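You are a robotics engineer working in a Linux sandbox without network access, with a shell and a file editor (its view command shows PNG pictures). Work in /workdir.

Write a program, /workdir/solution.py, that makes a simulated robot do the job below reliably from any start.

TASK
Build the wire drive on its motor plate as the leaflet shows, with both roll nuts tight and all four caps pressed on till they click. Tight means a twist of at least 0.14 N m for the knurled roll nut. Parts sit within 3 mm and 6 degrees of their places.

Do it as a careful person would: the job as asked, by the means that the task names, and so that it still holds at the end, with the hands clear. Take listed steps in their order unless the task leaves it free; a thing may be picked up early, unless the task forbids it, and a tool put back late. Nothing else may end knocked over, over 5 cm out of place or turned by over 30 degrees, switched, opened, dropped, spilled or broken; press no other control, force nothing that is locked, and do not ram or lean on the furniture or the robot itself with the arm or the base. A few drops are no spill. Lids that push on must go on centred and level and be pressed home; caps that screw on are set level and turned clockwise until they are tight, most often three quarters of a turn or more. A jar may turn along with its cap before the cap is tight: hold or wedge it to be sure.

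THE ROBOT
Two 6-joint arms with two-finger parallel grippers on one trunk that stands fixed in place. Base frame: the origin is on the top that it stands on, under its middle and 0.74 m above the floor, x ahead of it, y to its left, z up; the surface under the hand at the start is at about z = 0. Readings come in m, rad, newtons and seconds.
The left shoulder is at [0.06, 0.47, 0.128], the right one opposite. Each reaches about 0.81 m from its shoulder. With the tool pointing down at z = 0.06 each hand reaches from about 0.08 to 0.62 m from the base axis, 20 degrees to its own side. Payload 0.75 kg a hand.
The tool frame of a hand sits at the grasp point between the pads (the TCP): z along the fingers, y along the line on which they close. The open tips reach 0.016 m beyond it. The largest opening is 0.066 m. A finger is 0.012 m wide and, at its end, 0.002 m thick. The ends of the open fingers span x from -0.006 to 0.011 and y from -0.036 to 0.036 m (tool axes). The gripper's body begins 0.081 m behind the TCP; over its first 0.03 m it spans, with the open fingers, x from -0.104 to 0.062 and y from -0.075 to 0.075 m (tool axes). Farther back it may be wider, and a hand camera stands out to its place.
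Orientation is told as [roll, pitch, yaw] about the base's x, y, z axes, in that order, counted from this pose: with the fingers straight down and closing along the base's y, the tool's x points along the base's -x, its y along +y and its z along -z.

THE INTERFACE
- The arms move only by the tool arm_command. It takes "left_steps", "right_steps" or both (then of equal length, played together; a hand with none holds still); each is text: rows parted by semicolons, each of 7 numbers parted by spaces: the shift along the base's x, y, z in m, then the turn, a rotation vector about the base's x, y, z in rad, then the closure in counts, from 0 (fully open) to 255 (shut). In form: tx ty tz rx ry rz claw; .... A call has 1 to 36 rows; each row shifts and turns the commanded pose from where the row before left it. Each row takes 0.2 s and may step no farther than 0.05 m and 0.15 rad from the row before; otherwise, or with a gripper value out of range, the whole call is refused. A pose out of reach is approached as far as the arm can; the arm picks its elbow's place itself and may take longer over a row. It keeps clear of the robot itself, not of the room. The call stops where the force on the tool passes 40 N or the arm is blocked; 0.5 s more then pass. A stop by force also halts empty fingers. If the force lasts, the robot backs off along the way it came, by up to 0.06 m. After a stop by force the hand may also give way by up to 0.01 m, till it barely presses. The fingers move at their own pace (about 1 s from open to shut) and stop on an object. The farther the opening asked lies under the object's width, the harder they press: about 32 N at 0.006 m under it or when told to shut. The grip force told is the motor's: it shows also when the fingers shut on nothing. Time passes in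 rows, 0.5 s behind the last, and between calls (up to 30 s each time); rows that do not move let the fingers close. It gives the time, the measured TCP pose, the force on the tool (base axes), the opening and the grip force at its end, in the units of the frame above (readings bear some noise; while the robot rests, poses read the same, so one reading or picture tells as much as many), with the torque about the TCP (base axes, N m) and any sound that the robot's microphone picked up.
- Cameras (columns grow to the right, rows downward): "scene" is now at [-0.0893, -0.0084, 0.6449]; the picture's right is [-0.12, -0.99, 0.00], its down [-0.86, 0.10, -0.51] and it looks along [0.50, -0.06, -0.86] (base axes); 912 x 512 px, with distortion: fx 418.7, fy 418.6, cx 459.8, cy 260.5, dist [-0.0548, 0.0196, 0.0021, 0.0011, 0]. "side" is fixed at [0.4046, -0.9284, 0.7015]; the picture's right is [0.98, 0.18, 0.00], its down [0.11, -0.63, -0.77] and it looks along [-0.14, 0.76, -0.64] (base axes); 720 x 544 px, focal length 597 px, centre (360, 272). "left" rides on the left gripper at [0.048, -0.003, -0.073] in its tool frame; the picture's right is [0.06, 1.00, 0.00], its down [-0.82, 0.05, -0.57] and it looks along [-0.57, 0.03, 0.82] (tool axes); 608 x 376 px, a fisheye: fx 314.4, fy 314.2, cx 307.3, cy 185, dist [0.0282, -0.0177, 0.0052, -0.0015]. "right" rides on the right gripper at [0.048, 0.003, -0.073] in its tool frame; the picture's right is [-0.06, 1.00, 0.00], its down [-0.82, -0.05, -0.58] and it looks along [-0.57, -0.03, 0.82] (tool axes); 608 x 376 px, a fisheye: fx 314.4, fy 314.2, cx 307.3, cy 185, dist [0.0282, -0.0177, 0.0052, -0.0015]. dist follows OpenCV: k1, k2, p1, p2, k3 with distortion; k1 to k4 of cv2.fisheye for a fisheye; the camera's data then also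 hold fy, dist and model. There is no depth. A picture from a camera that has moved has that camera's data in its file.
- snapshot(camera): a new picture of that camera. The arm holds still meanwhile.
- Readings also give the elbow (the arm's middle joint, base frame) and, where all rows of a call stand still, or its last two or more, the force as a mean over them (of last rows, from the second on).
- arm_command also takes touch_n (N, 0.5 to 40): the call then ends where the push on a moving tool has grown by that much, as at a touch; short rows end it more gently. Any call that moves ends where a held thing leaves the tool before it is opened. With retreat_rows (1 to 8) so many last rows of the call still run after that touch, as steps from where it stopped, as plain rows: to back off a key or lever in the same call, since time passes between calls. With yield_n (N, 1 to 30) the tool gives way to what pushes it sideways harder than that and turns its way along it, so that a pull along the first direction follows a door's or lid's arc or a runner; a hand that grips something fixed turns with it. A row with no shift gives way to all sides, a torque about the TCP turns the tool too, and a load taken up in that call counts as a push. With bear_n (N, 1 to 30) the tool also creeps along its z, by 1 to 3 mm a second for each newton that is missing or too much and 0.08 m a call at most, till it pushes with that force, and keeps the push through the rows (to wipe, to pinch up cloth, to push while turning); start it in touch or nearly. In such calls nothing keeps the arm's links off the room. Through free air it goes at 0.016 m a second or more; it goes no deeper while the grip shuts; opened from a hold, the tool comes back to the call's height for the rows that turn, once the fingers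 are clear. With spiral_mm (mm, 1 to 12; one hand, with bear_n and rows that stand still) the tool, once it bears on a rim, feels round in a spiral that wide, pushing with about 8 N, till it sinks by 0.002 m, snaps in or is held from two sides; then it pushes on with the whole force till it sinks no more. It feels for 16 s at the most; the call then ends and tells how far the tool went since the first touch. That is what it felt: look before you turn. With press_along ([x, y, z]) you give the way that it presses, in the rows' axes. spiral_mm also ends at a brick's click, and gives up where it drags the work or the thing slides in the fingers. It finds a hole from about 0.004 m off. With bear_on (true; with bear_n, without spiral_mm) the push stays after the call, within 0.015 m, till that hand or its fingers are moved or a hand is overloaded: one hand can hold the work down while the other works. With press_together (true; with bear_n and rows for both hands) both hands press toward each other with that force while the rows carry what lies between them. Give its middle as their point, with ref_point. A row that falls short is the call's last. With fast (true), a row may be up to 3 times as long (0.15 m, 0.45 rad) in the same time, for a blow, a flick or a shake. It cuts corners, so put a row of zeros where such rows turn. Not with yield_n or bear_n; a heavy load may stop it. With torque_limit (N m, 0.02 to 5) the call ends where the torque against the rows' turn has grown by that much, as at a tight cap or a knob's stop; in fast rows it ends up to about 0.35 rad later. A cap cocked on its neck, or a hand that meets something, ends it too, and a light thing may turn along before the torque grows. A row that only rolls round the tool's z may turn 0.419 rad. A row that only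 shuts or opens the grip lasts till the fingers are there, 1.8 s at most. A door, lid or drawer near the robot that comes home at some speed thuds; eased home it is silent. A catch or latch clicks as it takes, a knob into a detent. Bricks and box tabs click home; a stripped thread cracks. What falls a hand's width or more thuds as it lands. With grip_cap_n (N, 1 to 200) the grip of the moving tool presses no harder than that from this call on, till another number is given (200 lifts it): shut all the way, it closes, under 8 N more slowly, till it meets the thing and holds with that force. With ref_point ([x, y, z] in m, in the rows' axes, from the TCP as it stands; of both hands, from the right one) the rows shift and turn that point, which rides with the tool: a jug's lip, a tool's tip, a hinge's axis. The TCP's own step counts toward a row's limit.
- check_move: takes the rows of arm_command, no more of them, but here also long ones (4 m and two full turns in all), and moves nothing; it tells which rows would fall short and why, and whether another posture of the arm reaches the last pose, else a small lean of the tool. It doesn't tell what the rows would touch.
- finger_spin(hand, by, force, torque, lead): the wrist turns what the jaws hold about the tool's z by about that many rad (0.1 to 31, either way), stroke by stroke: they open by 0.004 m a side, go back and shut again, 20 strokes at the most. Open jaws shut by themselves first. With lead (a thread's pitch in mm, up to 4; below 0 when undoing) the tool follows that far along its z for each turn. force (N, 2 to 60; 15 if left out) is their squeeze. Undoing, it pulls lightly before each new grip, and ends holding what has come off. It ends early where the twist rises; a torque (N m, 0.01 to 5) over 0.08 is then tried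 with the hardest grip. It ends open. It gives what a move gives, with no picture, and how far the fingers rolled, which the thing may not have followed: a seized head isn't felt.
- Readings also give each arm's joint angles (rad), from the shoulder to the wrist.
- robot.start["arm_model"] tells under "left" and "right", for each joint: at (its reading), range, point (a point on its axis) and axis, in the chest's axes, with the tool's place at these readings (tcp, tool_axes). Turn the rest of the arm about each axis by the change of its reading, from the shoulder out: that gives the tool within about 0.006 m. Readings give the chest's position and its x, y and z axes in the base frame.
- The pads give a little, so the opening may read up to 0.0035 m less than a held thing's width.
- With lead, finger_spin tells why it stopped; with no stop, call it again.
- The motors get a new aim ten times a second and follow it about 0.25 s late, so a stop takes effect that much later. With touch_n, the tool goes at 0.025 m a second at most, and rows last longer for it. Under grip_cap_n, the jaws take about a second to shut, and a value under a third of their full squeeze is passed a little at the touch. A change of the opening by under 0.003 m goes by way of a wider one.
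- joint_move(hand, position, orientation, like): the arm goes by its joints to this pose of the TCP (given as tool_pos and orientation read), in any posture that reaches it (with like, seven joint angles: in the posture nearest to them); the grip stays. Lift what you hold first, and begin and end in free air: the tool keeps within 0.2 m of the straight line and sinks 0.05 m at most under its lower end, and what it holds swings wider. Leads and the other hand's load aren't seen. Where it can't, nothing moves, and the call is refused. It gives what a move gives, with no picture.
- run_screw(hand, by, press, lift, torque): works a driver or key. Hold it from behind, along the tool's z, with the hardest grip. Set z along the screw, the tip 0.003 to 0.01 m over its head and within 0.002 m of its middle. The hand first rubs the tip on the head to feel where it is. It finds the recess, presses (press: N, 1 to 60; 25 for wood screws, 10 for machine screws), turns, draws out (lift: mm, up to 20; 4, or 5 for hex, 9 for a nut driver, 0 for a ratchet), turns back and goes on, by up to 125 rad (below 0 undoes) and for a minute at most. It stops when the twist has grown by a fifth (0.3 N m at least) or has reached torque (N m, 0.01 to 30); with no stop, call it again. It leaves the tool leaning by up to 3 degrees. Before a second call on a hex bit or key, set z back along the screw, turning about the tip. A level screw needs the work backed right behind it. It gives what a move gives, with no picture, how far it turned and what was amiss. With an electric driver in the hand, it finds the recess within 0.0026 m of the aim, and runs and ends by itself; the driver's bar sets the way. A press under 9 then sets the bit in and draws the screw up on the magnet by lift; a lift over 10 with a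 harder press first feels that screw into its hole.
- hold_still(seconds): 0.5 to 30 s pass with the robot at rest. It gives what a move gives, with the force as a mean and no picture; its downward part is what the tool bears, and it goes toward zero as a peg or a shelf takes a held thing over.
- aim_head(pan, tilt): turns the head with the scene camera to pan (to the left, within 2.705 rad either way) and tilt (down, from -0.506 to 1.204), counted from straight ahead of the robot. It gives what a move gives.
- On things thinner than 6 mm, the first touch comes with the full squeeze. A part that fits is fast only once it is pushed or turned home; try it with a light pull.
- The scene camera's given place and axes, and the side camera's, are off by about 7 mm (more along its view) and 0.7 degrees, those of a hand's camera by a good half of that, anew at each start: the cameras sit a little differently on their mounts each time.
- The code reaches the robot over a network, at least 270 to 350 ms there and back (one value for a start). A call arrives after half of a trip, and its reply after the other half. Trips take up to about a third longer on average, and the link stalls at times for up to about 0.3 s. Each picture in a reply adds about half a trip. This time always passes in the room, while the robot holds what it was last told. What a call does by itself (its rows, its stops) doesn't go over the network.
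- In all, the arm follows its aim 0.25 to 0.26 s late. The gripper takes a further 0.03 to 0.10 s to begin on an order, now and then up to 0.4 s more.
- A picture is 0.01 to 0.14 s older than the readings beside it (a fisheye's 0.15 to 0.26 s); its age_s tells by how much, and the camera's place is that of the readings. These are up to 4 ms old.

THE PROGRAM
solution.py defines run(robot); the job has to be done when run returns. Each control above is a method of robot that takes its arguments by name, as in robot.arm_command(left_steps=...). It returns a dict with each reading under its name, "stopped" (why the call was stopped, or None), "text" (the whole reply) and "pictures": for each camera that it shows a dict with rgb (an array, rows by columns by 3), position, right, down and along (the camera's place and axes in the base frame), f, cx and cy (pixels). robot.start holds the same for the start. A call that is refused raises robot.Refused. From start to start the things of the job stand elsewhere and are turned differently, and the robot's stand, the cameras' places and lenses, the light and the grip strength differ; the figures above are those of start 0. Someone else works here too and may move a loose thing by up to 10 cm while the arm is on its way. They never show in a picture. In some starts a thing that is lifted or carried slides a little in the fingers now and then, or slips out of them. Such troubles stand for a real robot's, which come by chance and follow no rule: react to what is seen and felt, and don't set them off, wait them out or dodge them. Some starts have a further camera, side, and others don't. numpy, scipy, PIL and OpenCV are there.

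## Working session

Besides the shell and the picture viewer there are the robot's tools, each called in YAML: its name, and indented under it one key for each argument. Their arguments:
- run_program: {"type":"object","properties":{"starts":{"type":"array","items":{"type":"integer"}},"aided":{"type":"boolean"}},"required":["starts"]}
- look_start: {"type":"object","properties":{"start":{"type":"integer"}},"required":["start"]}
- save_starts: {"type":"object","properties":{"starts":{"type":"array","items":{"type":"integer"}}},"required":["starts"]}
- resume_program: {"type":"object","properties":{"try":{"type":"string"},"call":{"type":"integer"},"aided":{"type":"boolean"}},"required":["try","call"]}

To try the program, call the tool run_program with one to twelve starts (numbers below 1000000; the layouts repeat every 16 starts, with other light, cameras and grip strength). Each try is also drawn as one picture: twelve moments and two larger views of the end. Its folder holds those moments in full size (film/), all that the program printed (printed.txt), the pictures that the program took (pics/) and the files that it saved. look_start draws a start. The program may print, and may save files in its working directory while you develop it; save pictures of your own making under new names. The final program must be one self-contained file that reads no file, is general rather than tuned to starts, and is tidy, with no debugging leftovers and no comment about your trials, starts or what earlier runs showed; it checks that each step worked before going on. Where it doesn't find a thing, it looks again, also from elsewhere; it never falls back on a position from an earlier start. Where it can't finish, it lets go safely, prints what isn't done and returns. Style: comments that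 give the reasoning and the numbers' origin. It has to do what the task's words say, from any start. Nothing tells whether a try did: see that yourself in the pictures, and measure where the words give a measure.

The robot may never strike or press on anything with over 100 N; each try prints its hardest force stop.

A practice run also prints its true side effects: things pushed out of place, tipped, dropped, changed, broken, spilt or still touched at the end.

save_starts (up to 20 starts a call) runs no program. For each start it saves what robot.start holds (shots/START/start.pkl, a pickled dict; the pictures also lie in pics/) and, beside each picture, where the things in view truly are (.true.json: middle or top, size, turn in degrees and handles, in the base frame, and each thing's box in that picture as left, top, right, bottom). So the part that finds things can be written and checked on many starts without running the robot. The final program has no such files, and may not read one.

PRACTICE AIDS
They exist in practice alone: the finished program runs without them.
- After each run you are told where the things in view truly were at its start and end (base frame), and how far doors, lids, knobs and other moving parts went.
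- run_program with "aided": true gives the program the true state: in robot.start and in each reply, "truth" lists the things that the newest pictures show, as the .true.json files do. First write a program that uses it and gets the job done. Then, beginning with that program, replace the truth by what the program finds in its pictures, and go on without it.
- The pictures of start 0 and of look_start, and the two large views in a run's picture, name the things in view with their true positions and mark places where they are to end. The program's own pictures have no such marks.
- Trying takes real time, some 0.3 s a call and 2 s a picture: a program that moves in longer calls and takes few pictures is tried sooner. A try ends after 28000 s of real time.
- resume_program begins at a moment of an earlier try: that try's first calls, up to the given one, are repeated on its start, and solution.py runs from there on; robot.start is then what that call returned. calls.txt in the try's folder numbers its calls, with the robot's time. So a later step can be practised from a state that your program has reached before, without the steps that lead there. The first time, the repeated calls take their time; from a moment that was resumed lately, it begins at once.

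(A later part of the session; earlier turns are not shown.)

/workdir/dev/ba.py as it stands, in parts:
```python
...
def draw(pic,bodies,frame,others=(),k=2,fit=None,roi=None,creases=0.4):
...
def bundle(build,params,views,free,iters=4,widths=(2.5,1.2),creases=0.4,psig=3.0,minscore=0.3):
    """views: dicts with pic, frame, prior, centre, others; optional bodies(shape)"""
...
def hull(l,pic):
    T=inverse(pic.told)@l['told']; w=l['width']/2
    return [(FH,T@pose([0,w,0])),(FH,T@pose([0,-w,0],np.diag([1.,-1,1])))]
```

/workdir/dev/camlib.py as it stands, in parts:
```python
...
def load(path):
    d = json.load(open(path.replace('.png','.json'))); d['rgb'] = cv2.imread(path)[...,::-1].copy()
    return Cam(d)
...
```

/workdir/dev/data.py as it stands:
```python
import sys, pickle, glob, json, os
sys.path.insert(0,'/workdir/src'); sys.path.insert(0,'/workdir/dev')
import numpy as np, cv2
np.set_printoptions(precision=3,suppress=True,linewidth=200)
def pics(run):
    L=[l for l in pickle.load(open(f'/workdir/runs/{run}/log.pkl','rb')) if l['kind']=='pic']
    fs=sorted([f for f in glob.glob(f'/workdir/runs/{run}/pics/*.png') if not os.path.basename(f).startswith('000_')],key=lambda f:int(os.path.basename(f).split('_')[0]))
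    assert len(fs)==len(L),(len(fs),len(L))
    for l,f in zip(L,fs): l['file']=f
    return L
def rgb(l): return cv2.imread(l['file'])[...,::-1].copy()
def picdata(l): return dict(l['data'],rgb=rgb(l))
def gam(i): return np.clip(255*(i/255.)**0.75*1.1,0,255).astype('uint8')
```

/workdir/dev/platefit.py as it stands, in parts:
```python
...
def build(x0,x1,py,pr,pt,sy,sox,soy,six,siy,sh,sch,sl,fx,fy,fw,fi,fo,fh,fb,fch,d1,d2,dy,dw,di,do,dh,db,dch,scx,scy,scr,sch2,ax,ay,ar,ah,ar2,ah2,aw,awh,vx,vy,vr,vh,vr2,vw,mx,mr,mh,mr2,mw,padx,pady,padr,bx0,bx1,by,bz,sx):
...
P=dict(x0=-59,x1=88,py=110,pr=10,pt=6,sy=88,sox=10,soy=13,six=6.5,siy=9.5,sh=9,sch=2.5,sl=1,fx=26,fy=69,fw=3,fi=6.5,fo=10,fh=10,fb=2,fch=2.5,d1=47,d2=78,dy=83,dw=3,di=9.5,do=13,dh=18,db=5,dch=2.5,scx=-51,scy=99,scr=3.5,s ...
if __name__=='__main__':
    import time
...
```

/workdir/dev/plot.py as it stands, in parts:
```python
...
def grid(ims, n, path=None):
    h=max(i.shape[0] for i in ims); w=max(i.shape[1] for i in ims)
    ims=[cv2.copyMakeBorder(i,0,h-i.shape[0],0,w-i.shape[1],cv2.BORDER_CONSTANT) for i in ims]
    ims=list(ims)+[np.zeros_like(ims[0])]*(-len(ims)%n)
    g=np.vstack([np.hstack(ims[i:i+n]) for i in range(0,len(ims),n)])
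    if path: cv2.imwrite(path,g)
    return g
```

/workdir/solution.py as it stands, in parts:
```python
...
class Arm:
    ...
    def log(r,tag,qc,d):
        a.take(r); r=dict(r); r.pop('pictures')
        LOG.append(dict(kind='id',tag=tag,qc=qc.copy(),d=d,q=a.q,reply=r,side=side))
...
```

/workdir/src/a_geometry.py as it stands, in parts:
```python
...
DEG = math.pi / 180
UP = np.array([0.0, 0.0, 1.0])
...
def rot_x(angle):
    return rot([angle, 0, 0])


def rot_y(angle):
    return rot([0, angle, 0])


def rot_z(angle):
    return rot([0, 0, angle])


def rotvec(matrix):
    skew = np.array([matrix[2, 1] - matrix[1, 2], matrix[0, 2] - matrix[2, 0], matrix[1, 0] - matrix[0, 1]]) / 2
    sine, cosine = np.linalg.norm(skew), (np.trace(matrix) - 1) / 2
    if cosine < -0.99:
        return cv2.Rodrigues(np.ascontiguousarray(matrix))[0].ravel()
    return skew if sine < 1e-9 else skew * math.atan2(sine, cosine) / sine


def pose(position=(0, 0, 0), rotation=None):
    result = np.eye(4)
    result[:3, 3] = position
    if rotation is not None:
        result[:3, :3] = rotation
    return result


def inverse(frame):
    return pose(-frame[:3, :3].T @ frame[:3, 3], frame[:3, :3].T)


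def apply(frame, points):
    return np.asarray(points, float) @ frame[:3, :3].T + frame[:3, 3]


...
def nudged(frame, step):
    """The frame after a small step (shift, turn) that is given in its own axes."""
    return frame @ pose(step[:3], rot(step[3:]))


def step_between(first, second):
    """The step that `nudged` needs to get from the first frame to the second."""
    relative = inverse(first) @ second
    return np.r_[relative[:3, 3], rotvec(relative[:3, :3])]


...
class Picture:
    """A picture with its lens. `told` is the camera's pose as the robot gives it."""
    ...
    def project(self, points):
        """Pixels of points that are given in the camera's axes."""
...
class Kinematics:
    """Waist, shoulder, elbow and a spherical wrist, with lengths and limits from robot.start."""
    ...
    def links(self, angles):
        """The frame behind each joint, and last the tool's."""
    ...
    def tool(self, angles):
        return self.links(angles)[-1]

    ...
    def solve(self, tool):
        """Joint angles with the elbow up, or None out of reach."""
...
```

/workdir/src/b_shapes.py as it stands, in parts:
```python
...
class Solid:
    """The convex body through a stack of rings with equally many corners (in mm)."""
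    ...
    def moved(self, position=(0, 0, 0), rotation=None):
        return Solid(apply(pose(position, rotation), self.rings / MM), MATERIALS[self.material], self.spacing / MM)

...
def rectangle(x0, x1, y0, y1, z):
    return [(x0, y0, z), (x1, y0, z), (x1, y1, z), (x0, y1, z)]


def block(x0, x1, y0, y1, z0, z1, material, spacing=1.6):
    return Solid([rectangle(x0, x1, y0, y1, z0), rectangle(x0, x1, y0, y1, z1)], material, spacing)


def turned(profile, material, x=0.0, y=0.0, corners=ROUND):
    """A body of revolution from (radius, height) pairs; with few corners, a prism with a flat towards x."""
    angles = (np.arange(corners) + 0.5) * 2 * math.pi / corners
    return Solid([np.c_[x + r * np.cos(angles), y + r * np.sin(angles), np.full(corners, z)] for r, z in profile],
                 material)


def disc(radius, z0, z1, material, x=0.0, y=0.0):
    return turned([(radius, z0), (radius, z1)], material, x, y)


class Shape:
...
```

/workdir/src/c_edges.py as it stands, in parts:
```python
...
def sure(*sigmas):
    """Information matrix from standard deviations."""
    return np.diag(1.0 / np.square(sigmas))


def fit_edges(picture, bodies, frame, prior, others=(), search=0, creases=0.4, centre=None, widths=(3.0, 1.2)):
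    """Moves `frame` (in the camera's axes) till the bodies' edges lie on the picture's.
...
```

```bash
cd /workdir/dev && cat > kinfit.py <<'EOF'
from data import *
from a_geometry import *
from scipy.optimize import least_squares
np.set_printoptions(precision=1)
V=[v for v in pickle.load(open('plateviews.pkl','rb')) if v['score']>0.62]
def grav(K,q):
    F=K.links(q); ax=np.array([f[:3,a] for f,a in zip(F,K.AXES)])
    M=[(1,0.8,apply(F[1],[0,0,0.2])),(2,0.7,apply(F[2],[0,0,0.2])),(5,1.0,apply(F[6],[-0.012,0,-0.095]))]
    return np.array([sum(m*9.81*np.cross(p-F[j][:3,3],-UP)@ax[j] for i,m,p in M if i>=j) for j in range(6)])
for s in (0,2,3,15):
  st=pickle.load(open(f'../shots/{s}/start.pkl','rb'))
  LOG=pickle.load(open(f'/workdir/runs/005_start{s}/log.pkl','rb'))
  for side in ('left','right'):
    K=Kinematics(st,side); vs=[v for v in V if v['s']==s and v['l']['side']==side]
    if len(vs)<15: print(s,side,len(vs)); continue
    for v in vs:
        v['g']=grav(K,v['l']['q']); m=[l for l in LOG if l['kind']=='move' and np.allclose(l['q'],v['l']['q'])][0]; v['dir']=np.sign(m['lead'])
    X0=inverse(vs[0]['l']['told'])@vs[0]['told']; W0=vs[0]['told']@vs[0]['frame']
    def res(x,mask,raw=False):
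        x=x*mask/1000; W=pose(W0[:3,3]+x[:3],rot_z(x[3])); X=nudged(X0,x[4:10]); out=[]
        for v in vs:
            q=v['l']['q']+x[10:16]+x[16:22]*v['g']+x[22:28]*v['dir']+x[28:34]*np.tanh(v['g']/0.02)
            C=K.tool(q)@X; F=v['frame'].copy(); F[:3,3]*=1+x[34]; M=W@inverse(F)
            Rz=rot_z(q[0]); tip=inverse(X0)[:3,3]
            out.append(np.r_[(apply(M,tip)-apply(C,tip))@Rz*1000,rotvec(M[:3,:3]@C[:3,:3].T)@Rz*1000])
        out=np.array(out)
        if raw: return out
        return np.r_[(out/[.5,.5,.5,3,3,3]).ravel(),x*1000/np.r_[[100]*3,1,[3]*3,[6]*3,[40]*6,[40]*6,[20]*12,20]]
    for name,rng in (('off',[]),('grav',range(16,22)),('+dir',range(16,28)),('+gs',range(16,34))):
        mask=np.zeros(35); mask[:16]=1; mask[list(rng)]=1; mask[34]=1; mask[[28,29,30]]=0
        if name in('grav','+dir') and s!=0: continue
        r=least_squares(res,np.zeros(35),args=(mask,),loss='soft_l1',max_nfev=12); o=res(r.x,mask,True)
        print(s,side,len(vs),name,'rms',o.std(0))
    x=r.x; print('   W',W0[:3,3]*1000+x[:3],'X',x[4:10],'off',x[10:16],'\n   c',x[16:22],'dir',x[22:28],'gs',x[31:34],'scale',x[34:])
    pickle.dump((vs,o,x),open(f'kf_{s}_{side}.pkl','wb'))
EOF
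time python3 kinfit.py
```

```text
0 left 43 off rms [0.3 0.3 0.5 3.  2.  2.1]
0 left 43 grav rms [0.5 0.5 1.1 9.1 4.3 4.7]
0 left 43 +dir rms [0.5 0.6 1.  9.5 4.5 4.4]
0 left 43 +gs rms [0.4 0.6 1.  9.8 4.5 4.2]
   W [278.1 -94.7  75.7] X [ 0.5 -3.3  3.2  1.7 -0.2 -1.7] off [-1.3 -0.1 -0.2 13.6 -0.8 -1.3] 
   c [-0.  -1.1 -0.7 -0.3 -0.1 -0. ] dir [ 0.1  1.1  1.  -1.1 -0.6  1.3] gs [ 0.8 -1.6 -0.5] scale [-0.]
0 right 45 off rms [0.4 0.4 0.5 5.  2.7 1.6]
0 right 45 grav rms [0.4 0.4 0.5 5.3 2.8 1.6]
0 right 45 +dir rms [0.4 0.4 0.6 3.4 3.3 1.9]
0 right 45 +gs rms [0.3 0.4 0.6 3.9 2.5 1.6]
   W [273.9 -99.5  68.5] X [-2.5 -3.9 -2.  -2.6 -5.9 -2.6] off [-4.3 -0.6 -0.1 19.4  0.5  1.2] 
   c [-0.  -0.   0.  -0.3 -0.   0. ] dir [0.1 0.5 1.  0.7 0.3 0.4] gs [-0.1 -0.8  0.2] scale [-0.2]
2 left 45 off rms [0.3 0.3 0.3 3.1 2.5 1.3]
2 left 45 +gs rms [0.5 0.4 0.3 2.9 2.7 1.7]
   W [313.7  41.5  68.9] X [ 0.8 -2.5 -4.9 -5.9 -7.7 18.4] off [  8.1  -4.5   0.9 -82.2   7.5  21.5] 
   c [-0.  -0.2  2.3 -0.4 -0.4  0. ] dir [-0.3  0.5  1.2  0.3  1.2  0.2] gs [-0.8 -0.7  0.3] scale [-0.6]
2 right 25 off rms [0.8 0.4 1.2 3.7 4.8 1.9]
2 right 25 +gs rms [0.8 0.4 1.  3.3 4.  1.8]
   W [316.4  52.3  65.3] X [-2.8 -1.  -1.6  2.8 -1.2  8.5] off [ 12.   12.9   0.4 -29.3  30.5  13.2] 
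   c [ 0.   0.2 -0.4 -6.   1.5 -0. ] dir [ 0.3 -0.   2.5  1.5 -0.1  1.7] gs [ 0.6 -1.3 -0.2] scale [13.6]
3 left 44 off rms [0.5 0.3 0.5 2.4 1.7 2. ]
3 left 44 +gs rms [0.4 0.3 0.4 2.  1.9 1.8]
   W [271.4   0.1  70.8] X [-0.4  2.3  2.2 -2.   3.1  2. ] off [-0.7 12.1  0.1 12.7 35.7 -3.8] 
   c [ 0.  -0.6 -3.  -5.6  0.8 -0.5] dir [-0.   0.1  0.8  0.7  0.2  0.1] gs [-0.2 -0.2 -1.6] scale [1.5]
3 right 35 off rms [1.4 0.8 1.4 4.1 5.9 1.7]
3 right 35 +gs rms [1.7 0.7 1.6 6.8 7.2 9.6]
   W [264.9   2.5  69.3] X [ -0.2  -4.   -3.1   0.7   6.7 -16.1] off [ 16.7   0.7   1.2 -17.8   6.5 -17.2] 
   c [-0.   1.3  4.1 -0.7 -0.6 -0. ] dir [ 0.1 -0.4  0.4  2.   1.6 10.3] gs [-3.9 -3.  -1.2] scale [-0.6]
15 left 41 off rms [0.6 0.5 0.5 3.7 2.7 2.2]
15 left 41 +gs rms [0.4 0.4 0.4 4.6 3.3 2.2]
   W [320.9  53.9  69. ] X [-0.2 -1.5  0.7 -5.5  4.1 -0.1] off [-22.   -1.   -0.2  70.7  12.6  -4.4] 
   c [-0.   0.   1.2 -2.2  5.2 -0. ] dir [-0.2  0.2  1.   0.5  0.6  0.7] gs [ 0.  -1.5 -1.3] scale [-0.6]
15 right 45 off rms [ 0.8  0.7  1.1  7.6 10.4  3.5]
15 right 45 +gs rms [ 1.   0.8  1.   7.9 10.3  5.4]
   W [342.8  36.8  77.4] X [  4.1  -0.6  -3.8 -13.9 -18.4  12.5] off [   3.4    1.3   -1.1 -105.7   -2.3   22.3] 
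   c [-0.   0.4 -3.  -0.9  0.7  0. ] dir [0.2 0.3 1.2 1.1 0.7 6.1] gs [-2.5 -2.3  0.9] scale [-2.1]
real	0m48.435s
user	0m59.344s
sys	0m0.092s
```

```bash
cd /workdir/dev && python3 - <<'EOF'
s=open('kinfit.py').read()
s=s.replace("r=least_squares(res,np.zeros(35),args=(mask,),loss='soft_l1',max_nfev=12); o=res(r.x,mask,True)","""x=np.zeros(35)
        for it in range(6):
            r0=res(x,mask)
            if it<3: Jm=np.array([(res(x+e*0.01,mask)-r0)/0.01 for e in np.eye(35)]).T
            w=np.ones(len(r0))
            if it>1: w[:-35]=np.repeat(1/(1+(r0[:-35].reshape(-1,6)**2).mean(1)/2),6)
            x=x-np.linalg.solve(Jm.T@(Jm*w[:,None])+1e-9*np.eye(35),Jm.T@(w*r0))
        o=res(x,mask,True)""").replace("x=r.x; ","").replace("o.std(0))","o.std(0),np.median(np.abs(o),0)*1.48)").replace("if name in('grav','+dir') and s!=0: continue","if name in('grav','+dir'): continue")
open('kinfit.py','w').write(s)
EOF
time python3 kinfit.py
```

```text
0 left 43 off rms [0.3 0.3 0.5 2.9 2.1 2.1] [0.3 0.3 0.3 3.6 1.5 2. ]
0 left 43 +gs rms [0.3 0.3 0.5 2.6 1.6 1.7] [0.2 0.2 0.3 2.7 0.9 1.5]
   W [277.8 -99.6  66.5] X [-0.4 -2.2  2.6  7.9  3.9  2.5] off [-15.6  20.1   3.   43.8 -19.8 -12.4] 
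   c [ 0.  -1.4 -0.9 -7.2 -8.3  0.6] dir [-0.   0.1  0.4  1.2 -0.   2.1] gs [-0.2 -1.6 -3.4] scale [-2.7]
0 right 45 off rms [0.4 0.4 0.6 3.4 2.5 1.7] [0.4 0.3 0.5 1.7 2.3 0.9]
0 right 45 +gs rms [0.3 0.4 0.5 3.2 2.6 1.7] [0.3 0.4 0.5 1.1 2.6 1. ]
   W [273.1 -99.7  70.6] X [-2.5 -3.7 -2.1 -3.7 -6.6 -4. ] off [ -3.5  -6.7 -18.3  20.9   4.3   2.4] 
   c [ 0.   0.4  4.1 -3.5  1.2  0.3] dir [0.1 0.4 0.9 0.7 0.3 0.2] gs [ 0.4 -1.  -0.1] scale [-1.3]
2 left 45 off rms [0.3 0.3 0.3 3.  2.5 1.3] [0.3 0.3 0.4 3.4 1.8 1.4]
2 left 45 +gs rms [0.3 0.3 0.3 2.2 2.4 1.1] [0.3 0.3 0.3 2.5 1.8 1.1]
   W [321.1  46.7  73.5] X [ 0.3 -1.6 -6.1 -4.8  3.1  3.6] off [ 26.7  -6.5  -1.  -81.7  17.2  53.2] 
   c [  0.   -0.1   1.1  -8.7 -11.1   0.2] dir [0.1 0.3 1.  0.9 0.7 0.2] gs [-0.5  0.3  0.6] scale [-2.7]
2 right 25 off rms [0.8 0.4 1.2 3.7 4.8 1.9] [0.6 0.3 1.1 4.2 4.4 1.2]
2 right 25 +gs rms [0.8 0.3 1.1 3.3 4.  1.8] [0.4 0.3 0.9 2.3 3.1 1.4]
   W [317.4  52.4  65.4] X [-3.1 -0.6 -2.2  3.4  2.6  3.2] off [ 11.   24.8  -8.9 -30.1  30.2  23.2] 
   c [  0.   -0.7   1.3 -19.2  -5.1  -0.1] dir [ 0.   0.   2.2  1.2 -0.4  1.8] gs [ 1.9 -1.6 -0.5] scale [10.8]
3 left 44 off rms [0.5 0.3 0.5 2.3 1.8 1.9] [0.4 0.3 0.4 1.6 1.5 2. ]
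3 left 44 +gs rms [0.4 0.3 0.4 2.  1.9 1.8] [0.3 0.3 0.4 1.5 2.  1.4]
   W [271.7   0.   70.6] X [-0.4  2.2  2.2 -2.   3.1  2.1] off [-0.3 13.5 -2.4 12.8 36.1 -3.6] 
   c [ 0.  -0.6 -2.7 -5.   0.9 -0.5] dir [-0.1  0.1  0.8  0.7  0.3  0.1] gs [-0.3 -0.2 -1.4] scale [1.9]
3 right 35 off rms [0.9 0.3 1.3 2.9 5.9 1.7] [0.3 0.2 0.4 2.2 2.1 1.7]
3 right 35 +gs rms [0.8 0.3 1.3 2.3 5.5 1.3] [0.3 0.3 0.3 1.8 1.2 1.6]
   W [270.1  -1.3  72.5] X [ 0.1 -6.3  0.3  0.5 -0.  -2.2] off [ 16.4   7.5  17.7 -50.4  28.3 -81.5] 
   c [ 0.   0.1 -4.1 -7.3 -0.8 -0.5] dir [-0.1 -0.2  0.6  0.6  0.2  1.4] gs [-0.5 -0.9 -1.6] scale [-0.1]
15 left 41 off rms [0.4 0.5 0.4 3.  2.1 2. ] [0.3 0.3 0.4 2.1 1.8 1.8]
15 left 41 +gs rms [0.4 0.4 0.4 2.9 2.1 1.9] [0.3 0.3 0.3 1.8 1.2 1.7]
   W [320.4  54.2  70.1] X [ 0.1 -1.2  0.9 -1.2  0.6  0.2] off [-24.6  -6.3   3.3  75.5  15.2 -10. ] 
   c [ 0.   0.4  0.4 -1.8  5.  -0.5] dir [-0.2  0.1  1.   0.8  0.5  0.4] gs [ 0.2 -1.3  0.4] scale [-0.8]
15 right 45 off rms [0.5 0.4 0.9 5.6 5.  1.3] [0.4 0.4 0.6 2.9 1.9 1. ]
15 right 45 +gs rms [0.4 0.3 1.  4.8 5.1 1.3] [0.3 0.3 0.5 1.7 1.9 1.2]
   W [327.8  46.7  71.9] X [ 3.3 -0.4 -3.  -6.4 -2.1 -0. ] off [ 31.2   7.7  -0.7 -93.3  -9.7  81.1] 
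   c [  0.    0.2  -1.4 -10.5  -5.6  -0.4] dir [0.1 0.3 1.1 1.  0.3 0.5] gs [-0. -1. -0.] scale [0.7]
real	0m11.288s
user	0m11.271s
sys	0m0.085s
```

```bash
cd /workdir
cd dev; python3 -c "
from data import *
from plot import *
L=[l for l in pics('005_start3') if str(l['tag']).startswith('finger')]
print([(l['tag'],l['width']) for l in L])
grid([cv2.resize(gam(rgb(l))[::-1,::-1,::-1],None,fx=1.0,fy=1.0) for l in [L[i] for i in (0,2,3,8,11,12)]],3,'../tmp/a.png')
"
```

```text
[('finger0', 0.0658), ('finger60', 0.0497), ('finger120', 0.0351), ('finger180', 0.0189), ('finger220', 0.0102), ('finger255', 0.0), ('finger0', 0.0656), ('finger0', 0.066), ('finger60', 0.0499), ('finger120', 0.0349), ('finger180', 0.019), ('finger220', 0.0098), ('finger255', 0.0), ('finger0', 0.0655)]
```

View /workdir/tmp/a.png

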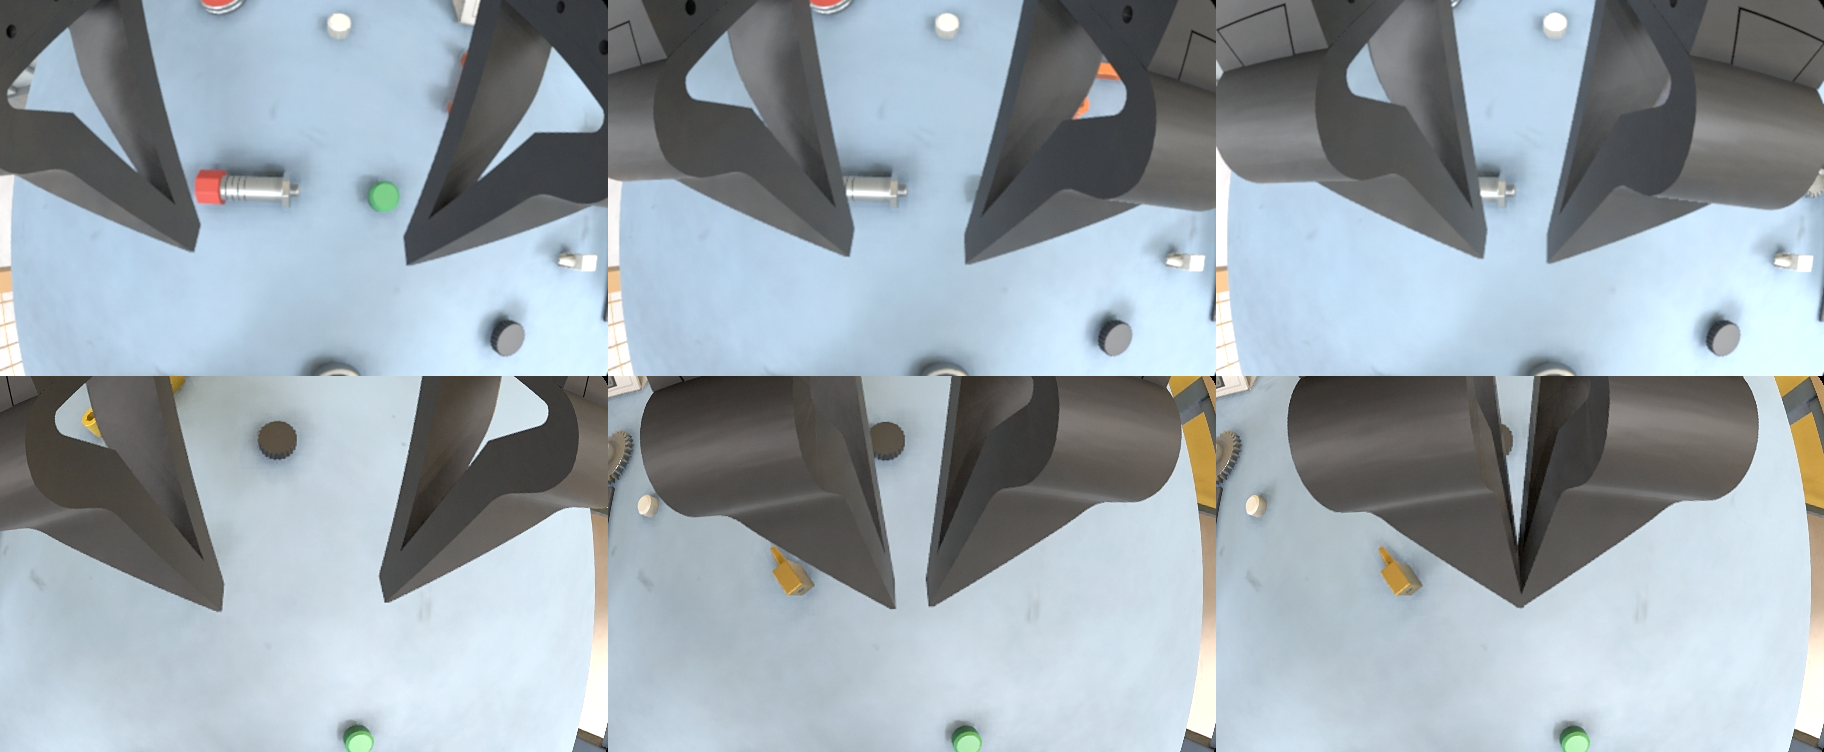

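```bash
cd /workdir/dev && cat > fingerfit.py <<'EOF'
from ba import *
def build(zt,xa,xb,yi,t,xc,xd,yi2,yo2):
    return Shape([Solid([rectangle(xc,xd,yi2,yo2,-35),rectangle(xa,xb,yi,yi+t,zt)],'finger',1.2)])
BULGE=Shape([Solid([rectangle(-28,31,1,22,-62),rectangle(-28,31,1,22,-42),rectangle(-22,23,1,20,-32)],'unknown',50)])
P=dict(zt=16,xa=-5,xb=5,yi=0,t=1.5,xc=-22,xd=22,yi2=2,yo2=17)
M=np.diag([1.,-1,1]); views=[]
for s in (0,2,3,15):
    for side in ('left','right'):
        x=pickle.load(open(f'kf_{s}_{side}.pkl','rb'))[2]
        for l in pics(f'005_start{s}'):
            if l['side']!=side or l['tag'] not in('finger0','finger60','finger120','finger180','finger220'): continue
            pic=Picture(picdata(l)); F=inverse(nudged(inverse(l['told'])@pic.told,x[4:10]/1000)); w=l['width']/2
            at=[pose([0,w,0]),pose([0,-w,0],M)]
            views.append(dict(pic=pic,frame=F,centre=F,prior=sure(.001,.001,.001,.004,.004,.008),others=[(BULGE,F@a) for a in at],bodies=lambda sh,at=at:[(sh,a) for a in at],key=(s,side,l['tag'])))
for v in views: v['prior']=v['prior']*1e4
P=bundle(build,P,views[::3],list(P),iters=5,widths=(8,),creases=0,minscore=0)
for v in views: v['prior']=v['prior']/1e4
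P=bundle(build,P,views,list(P),iters=5,widths=(3,1.5),creases=0,minscore=0)
for v in views[:18]: print(v['key'],round(v['fit'].score,2),step_between(v['centre'],v['frame'])*1000)
sh=build(**P); ims=[]
for v in [views[i] for i in (0,10)]:
    im=draw(v['pic'],v['bodies'](sh),v['frame'],fit=v['fit'],k=1.5)[::-1,::-1].copy()
    for s,f in v['others']:
        px=v['pic'].project(apply(f,Shape([Solid(s.solids[0].rings*1000,'unknown',1)]).edges[:,:3])); cv2.polylines(im,[(cv2.convexHull(px.astype('f4'))*1.5).astype('i4')],True,(0,0,255))
    ims.append(im[::-1,::-1])
grid(ims,2,'../tmp/a.png')
EOF
time python3 fingerfit.py
```

```text
score 0.409 step 0.13 zt=14.96(0.2) xa=-0.97 xb=8.67 yi=-0.11 t=1.38(0.2) xc=-21.69(0.3) xd=18.20(0.2) yi2=6.26 yo2=25.56(0.5)
score 0.974 step 0.01 zt=14.80(0.2) xa=-1.26(0.2) xb=8.69(0.2) yi=-0.05 t=1.68 xc=-19.32(0.3) xd=18.30(0.3) yi2=5.03 yo2=24.64(0.5)
(0, 'left', 'finger0') 0.98 [ 0.081 -0.014  0.472  0.307 -0.206  7.798]
(0, 'left', 'finger60') 0.98 [ 0.085  0.079  0.693  0.807 -0.054  7.582]
(0, 'left', 'finger120') 0.99 [0.214 0.046 0.436 0.597 0.12  7.593]
(0, 'left', 'finger180') 0.98 [0.057 0.139 0.771 0.16  0.496 5.593]
(0, 'left', 'finger220') 0.97 [-0.148  0.151  1.032 -1.037 -0.093  3.97 ]
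(0, 'left', 'finger0') 0.98 [ 0.068  0.215  0.898  0.649 -0.041  7.373]
(0, 'right', 'finger0') 0.97 [ 1.076  0.638  2.046 -1.425 -0.969  3.   ]
(0, 'right', 'finger60') 0.98 [ 0.74   0.528  2.127 -1.86  -0.798  1.981]
(0, 'right', 'finger120') 0.99 [ 0.678  0.462  2.42  -1.839 -1.     0.931]
(0, 'right', 'finger180') 0.98 [ 1.861  0.676  0.37  -1.475 -0.025 -0.356]
(0, 'right', 'finger220') 0.97 [ 1.385  0.714  0.975  0.043 -0.075  0.635]
(0, 'right', 'finger0') 0.96 [ 1.183  0.682  1.839 -1.689 -1.5    2.818]
(2, 'left', 'finger0') 0.98 [ 0.159  0.426 -0.465  0.78  -0.52  10.059]
(2, 'left', 'finger60') 0.98 [ 0.04   0.432 -0.695  0.705 -0.41   9.809]
(2, 'left', 'finger120') 0.99 [-0.175  0.244 -0.149 -0.57  -0.169 11.16 ]
(2, 'left', 'finger180') 0.98 [-0.209  0.221 -0.267 -1.159  0.243  7.864]
(2, 'left', 'finger220') 0.98 [-0.323  0.265 -0.071 -1.342  0.375  3.653]
(2, 'left', 'finger0') 0.98 [ 0.207  0.351 -0.452  0.317 -0.395 10.806]
real	0m7.567s
user	0m6.187s
sys	0m0.571s
```

View /workdir/tmp/a.png

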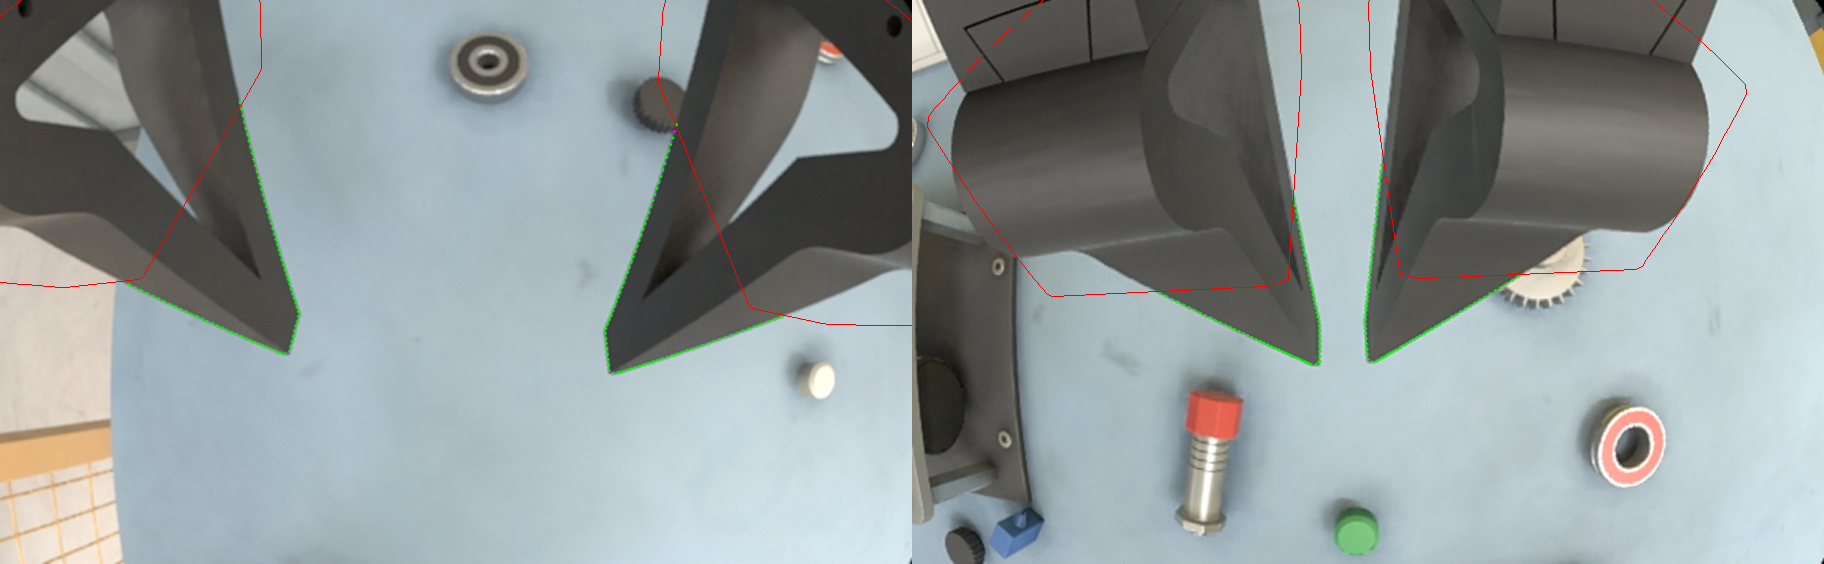

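```bash
cd /workdir/dev && cat > partfit.py <<'EOF'
from ba import *
import sys
def teeth(n,root,tip,wr,wt,h,mat,ph=0):
    ring=lambda z:[(root-0.5,-wr,z),(tip,-wt,z),(tip,wt,z),(root-0.5,wr,z)]
    t=Solid([ring(0),ring(h)],mat,2.0)
    return [t.moved((0,0,0),rot_z((k+ph)*2*np.pi/n)) for k in range(n)]
def pinion(root,tip,wr,wt,h,hub,H,sq,ph):
    return Shape([disc(root,0,h,'black'),disc(hub,h,H,'black'),block(-sq,sq,-sq,sq,H-1,H+.03,'hole')]+teeth(16,root,tip,wr,wt,h,'black',ph/10))
def gear(root,tip,wr,wt,h,hub,H,ho,ph):
    return Shape([disc(root,0,h,'steel'),disc(hub,h,H,'steel'),disc(ho,H-1,H+.03,'hole')]+teeth(26,root,tip,wr,wt,h,'steel',ph/10))
def feed(r,H,a,b,ho): return Shape([disc(r,0,H,'steel'),disc(a,H-2,H+.02,'red'),disc(b,H-2,H+.04,'steel')])
def press(r,H,a,b,ho): return Shape([disc(r,0,H,'steel'),disc(a,H-3,H+.02,'base'),disc(b,H-3,H+.04,'steel'),disc(ho,H-3,H+.06,'hole')])
def nut(r,H): return Shape([disc(r,0,H,'black')])
def cap(r,H,c,cz,mat='white'): return Shape([turned([(r,0),(r,H-cz),(r-c,H)],mat)])
def gcap(r,H,c,cz): return cap(r,H,c,cz,'green')
def guide(mat,two):
    def f(a,b,H,nz,r0,r1,L):
        n=turned([(r0,b),(r1,b+L)],mat)
        return Shape([block(-a,a,-b,b,0,H,mat)]+[n.moved((0,0,nz),rot_x(s*np.pi/2)) for s in ((1,-1) if two else (-1,))])
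    return f
def bar(p,q,w,h,mat):
    d=np.subtract(q,p); return block(0,np.hypot(*d),-w,w,0,h,mat).moved((*p,0),rot_z(math.atan2(d[1],d[0])))
def arm(s,mat):
    def f(br,bh,ho,w,w2,h,ex,ey,er,eh,pr,H,pr2,tx,ty,tw,tl,th):
        return Shape([disc(br,0,bh,mat),disc(ho,bh-3,bh+.03,'hole'),bar((0,0),(ex,s*ey),w,h,mat),bar((ex,s*ey),(tx,s*ty),w2,h,mat),disc(er,0,eh,mat,ex,s*ey),turned([(pr,eh),(pr,H-2),(pr2,H)],'steel',ex,s*ey),block(tx-tw,tx+tw,s*ty-tl,s*ty+tl,0,th,mat)])
    return f
def tens(k,k0,k1,r,f,f0,f1,n,n0):
    c=1/math.cos(np.pi/8)
    return Shape([s.moved((0,0,11),rot_y(np.pi/2)) for s in (turned([(k*c,k0),(k*c,k1)],'red',corners=8),disc(r,f1,k0,'steel'),turned([(f*c,f0),(f*c,f1)],'steel',corners=8),disc(n,n0,f0,'steel'))])
G=dict(a=6,b=9,H=30,nz=20,r0=3.5,r1=2,L=16)
AP=dict(br=8.5,bh=20,ho=4.3,w=5.5,w2=5.5,h=10,ex=-41.4,ey=20,er=9,eh=12,pr=4,H=29,pr2=2.5,tx=-33,ty=64,tw=5.5,tl=6,th=20)
PARTS={'motor pinion':(pinion,dict(root=13.5,tip=18,wr=1.5,wt=0.4,h=10,hub=8.5,H=24,sq=4.3,ph=0)),'drive gear':(gear,dict(root=23.5,tip=28,wr=1.5,wt=.4,h=10,hub=9.5,H=22,ho=5.3,ph=0)),
'grooved feed roll':(feed,dict(r=20,H=12,a=18.3,b=11,ho=10)),'smooth pressure roll':(press,dict(r=18.3,H=12,a=15,b=8.5,ho=5)),'knurled roll nut':(nut,dict(r=13.3,H=15)),'pivot cap':(cap,dict(r=8.5,H=13,c=1.5,cz=1.5)),
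'inlet guide':(guide('white',0),G),'outlet guide':(guide('brass',0),G),'middle guide':(guide('blue',1),dict(G,L=7)),'yellow':(arm(-1,'yellow'),AP),'orange':(arm(1,'orange'),AP),
'spring tensioner':(tens,dict(k=11,k0=17,k1=33,r=8,f=11,f0=-28,f1=-25,n=3.5,n0=-33))}
def truecam(s,l,pic,cache={}):
    if (s,l['side']) not in cache: cache[s,l['side']]=pickle.load(open(f"/workdir/dev/kf_{s}_{l['side']}.pkl",'rb'))[2]/1000,Kinematics(pickle.load(open(f'/workdir/shots/{s}/start.pkl','rb')),l['side'])
    x,K=cache[s,l['side']]
    return K.tool(l['q']+x[10:16]+x[16:22]*[0,6,4,0,0,0])@nudged(inverse(l['told'])@pic.told,x[4:10])
if __name__=='__main__':
    ALL=[(s,l) for s in (0,2,3,15) for l in pics(f'005_start{s}') if isinstance(l['tag'],dict)]
    ims=[]
    for name,(b,P) in PARTS.items():
        sh=b(**P); views=[]
        for s,l in ALL:
            t=l['tag']; n=t['name'] if t['name']!='pressure arm' else {'left':'orange','right':'yellow'}[l['side']]
            if n!=name: continue
            pic=Picture(picdata(l)); C=inverse(truecam(s,l,pic)); others=hull(l,pic); pr=sure(.006,.006,.003,.01,.01,.03); fs=[]
            for k in range(4 if n not in('knurled roll nut','pivot cap','grooved feed roll','smooth pressure roll') else 1):
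                F=C@pose([*t['centre'][:2],0],rot_z((t['yaw']+90*k)*DEG))@pose([*-sh.centre[:2],0])
                fs.append((fit_edges(pic,[(sh,np.eye(4))],F,pr,others,search=30,widths=(4,2.5,1.2)),F,k))
            f,F,k=max(fs,key=lambda a:a[0].score)
            if f.score>0.4: views.append(dict(pic=pic,frame=f.frame,centre=F,prior=pr,others=others,k=k,s=s))
        print(name,len(views),''.join(str(v['k']) for v in views),end=' ')
        if not views: continue
        fix={'spring tensioner':['k1','n0']}.get(name,[])
        P=bundle(b,P,views,[k for k in P if k not in fix],iters=5,widths=(2.5,),psig=2)
        print('   dz',np.round([step_between(v['centre'],v['frame'])[2]*1000 for v in views],0))
        for v in (views[0],views[-2]): ims.append(draw(v['pic'],[(b(**P),np.eye(4))],v['frame'],fit=v['fit'],roi=(0,300)))
    grid(ims,6,'../tmp/a.png')
EOF
time python3 partfit.py
```

```text
motor pinion 16 1303123021002323 score 0.705 step 0.01 root=13.91 tip=17.86 wr=1.63 wt=0.25 h=8.43 hub=8.33 H=22.99(0.2) sq=4.09 ph=-0.02(0.2)
   dz [-6. -6. -6. -6.  2.  3.  3.  3.  1.  2.  2.  2. -0.  1.  0.  0.]
drive gear 11 20000220200 score 0.635 step 0.01 root=23.80(0.2) tip=27.82(0.2) wr=0.79 wt=0.41 h=9.57(0.2) hub=10.00 H=21.03(0.2) ho=5.34 ph=0.10(0.4)
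   dz [-5. -6. -6.  2.  1.  2.  2.  2.  1.  2.  3.]
grooved feed roll 16 0000000000000000 score 0.823 step 0.01 r=19.63 H=11.59(0.2) a=18.47 b=10.57 ho=10.00(2.0)
   dz [-1. -3. -0. -1.  0. -2. -0. -1. -1. -1. -1. -2.  3.  3.  2.  2.]
smooth pressure roll 16 0000000000000000 score 0.874 step 0.02 r=17.85 H=12.34(0.2) a=14.82 b=8.98 ho=5.61
   dz [-4. -4. -4. -3.  3.  2.  2.  3.  1. -0.  2.  2. -1. -1. -0.  1.]
knurled roll nut 12 000000000000 score 0.715 step 0.16 r=13.36 H=13.94(0.3)
   dz [-3. -6. -4. -4.  4.  3.  3.  4.  0. -1.  1. -0.]
pivot cap 16 0000000000000000 score 0.810 step 0.00 r=8.53 H=13.19(0.2) c=1.81 cz=2.95(0.2)
   dz [-1. -3. -4. -4.  4.  3.  2.  2.  2.  0.  0.  0.  1. -0. -2. -3.]
inlet guide 12 333333333333 score 0.818 step 0.02 a=5.77 b=8.76 H=29.51(0.3) nz=18.09(0.3) r0=3.93 r1=1.69 L=15.91(0.2)
   dz [-4. -2. -4. -3.  2.  2.  2.  2.  1.  1.  1. -0.]
outlet guide 12 333333333333 score 0.887 step 0.02 a=5.71 b=8.75 H=29.43(0.3) nz=17.74(0.2) r0=3.89 r1=1.76 L=16.07(0.2)
   dz [ 0. -2.  0. -0.  1.  1. -0.  1.  0. -1. -1.  0.]
middle guide 8 33333311 score 0.801 step 0.02 a=5.60 b=8.65 H=29.57(0.3) nz=17.80(0.3) r0=3.78(0.2) r1=1.68 L=7.07
   dz [-1. -0. -2. -1.  1. -1. -1.  0.]
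yellow 8 11111111 score 0.746 step 0.11 br=8.78 bh=21.03(0.2) ho=4.31 w=6.31 w2=5.99 h=8.61(0.2) ex=-40.72(0.3) ey=20.05(0.4) er=9.32 eh=9.26(0.2) pr=4.92 H=28.37(0.3) pr2=3.42 tx=-33.64(0.6) ty=63.84(0.6) tw=4.78 tl=5.85 th=20.02(0.3)
   dz [-1. -2. -0. -0.  1.  2.  1.  1.]
orange 0  spring tensioner 24 111111111111111111111111 score 0.794 step 0.01 k=11.04 k0=16.85 r=8.08 f=11.08 f0=-27.84 f1=-23.73 n=3.93
   dz [-2. -0. -0. -1.  2.  2.  2.  2. -5. -6. -4. -5. -0. -1. -0. -0. -2. -2. -2. -3. -0. -0. -0. -1.]
real	0m43.002s
user	0m42.166s
sys	0m0.368s
```

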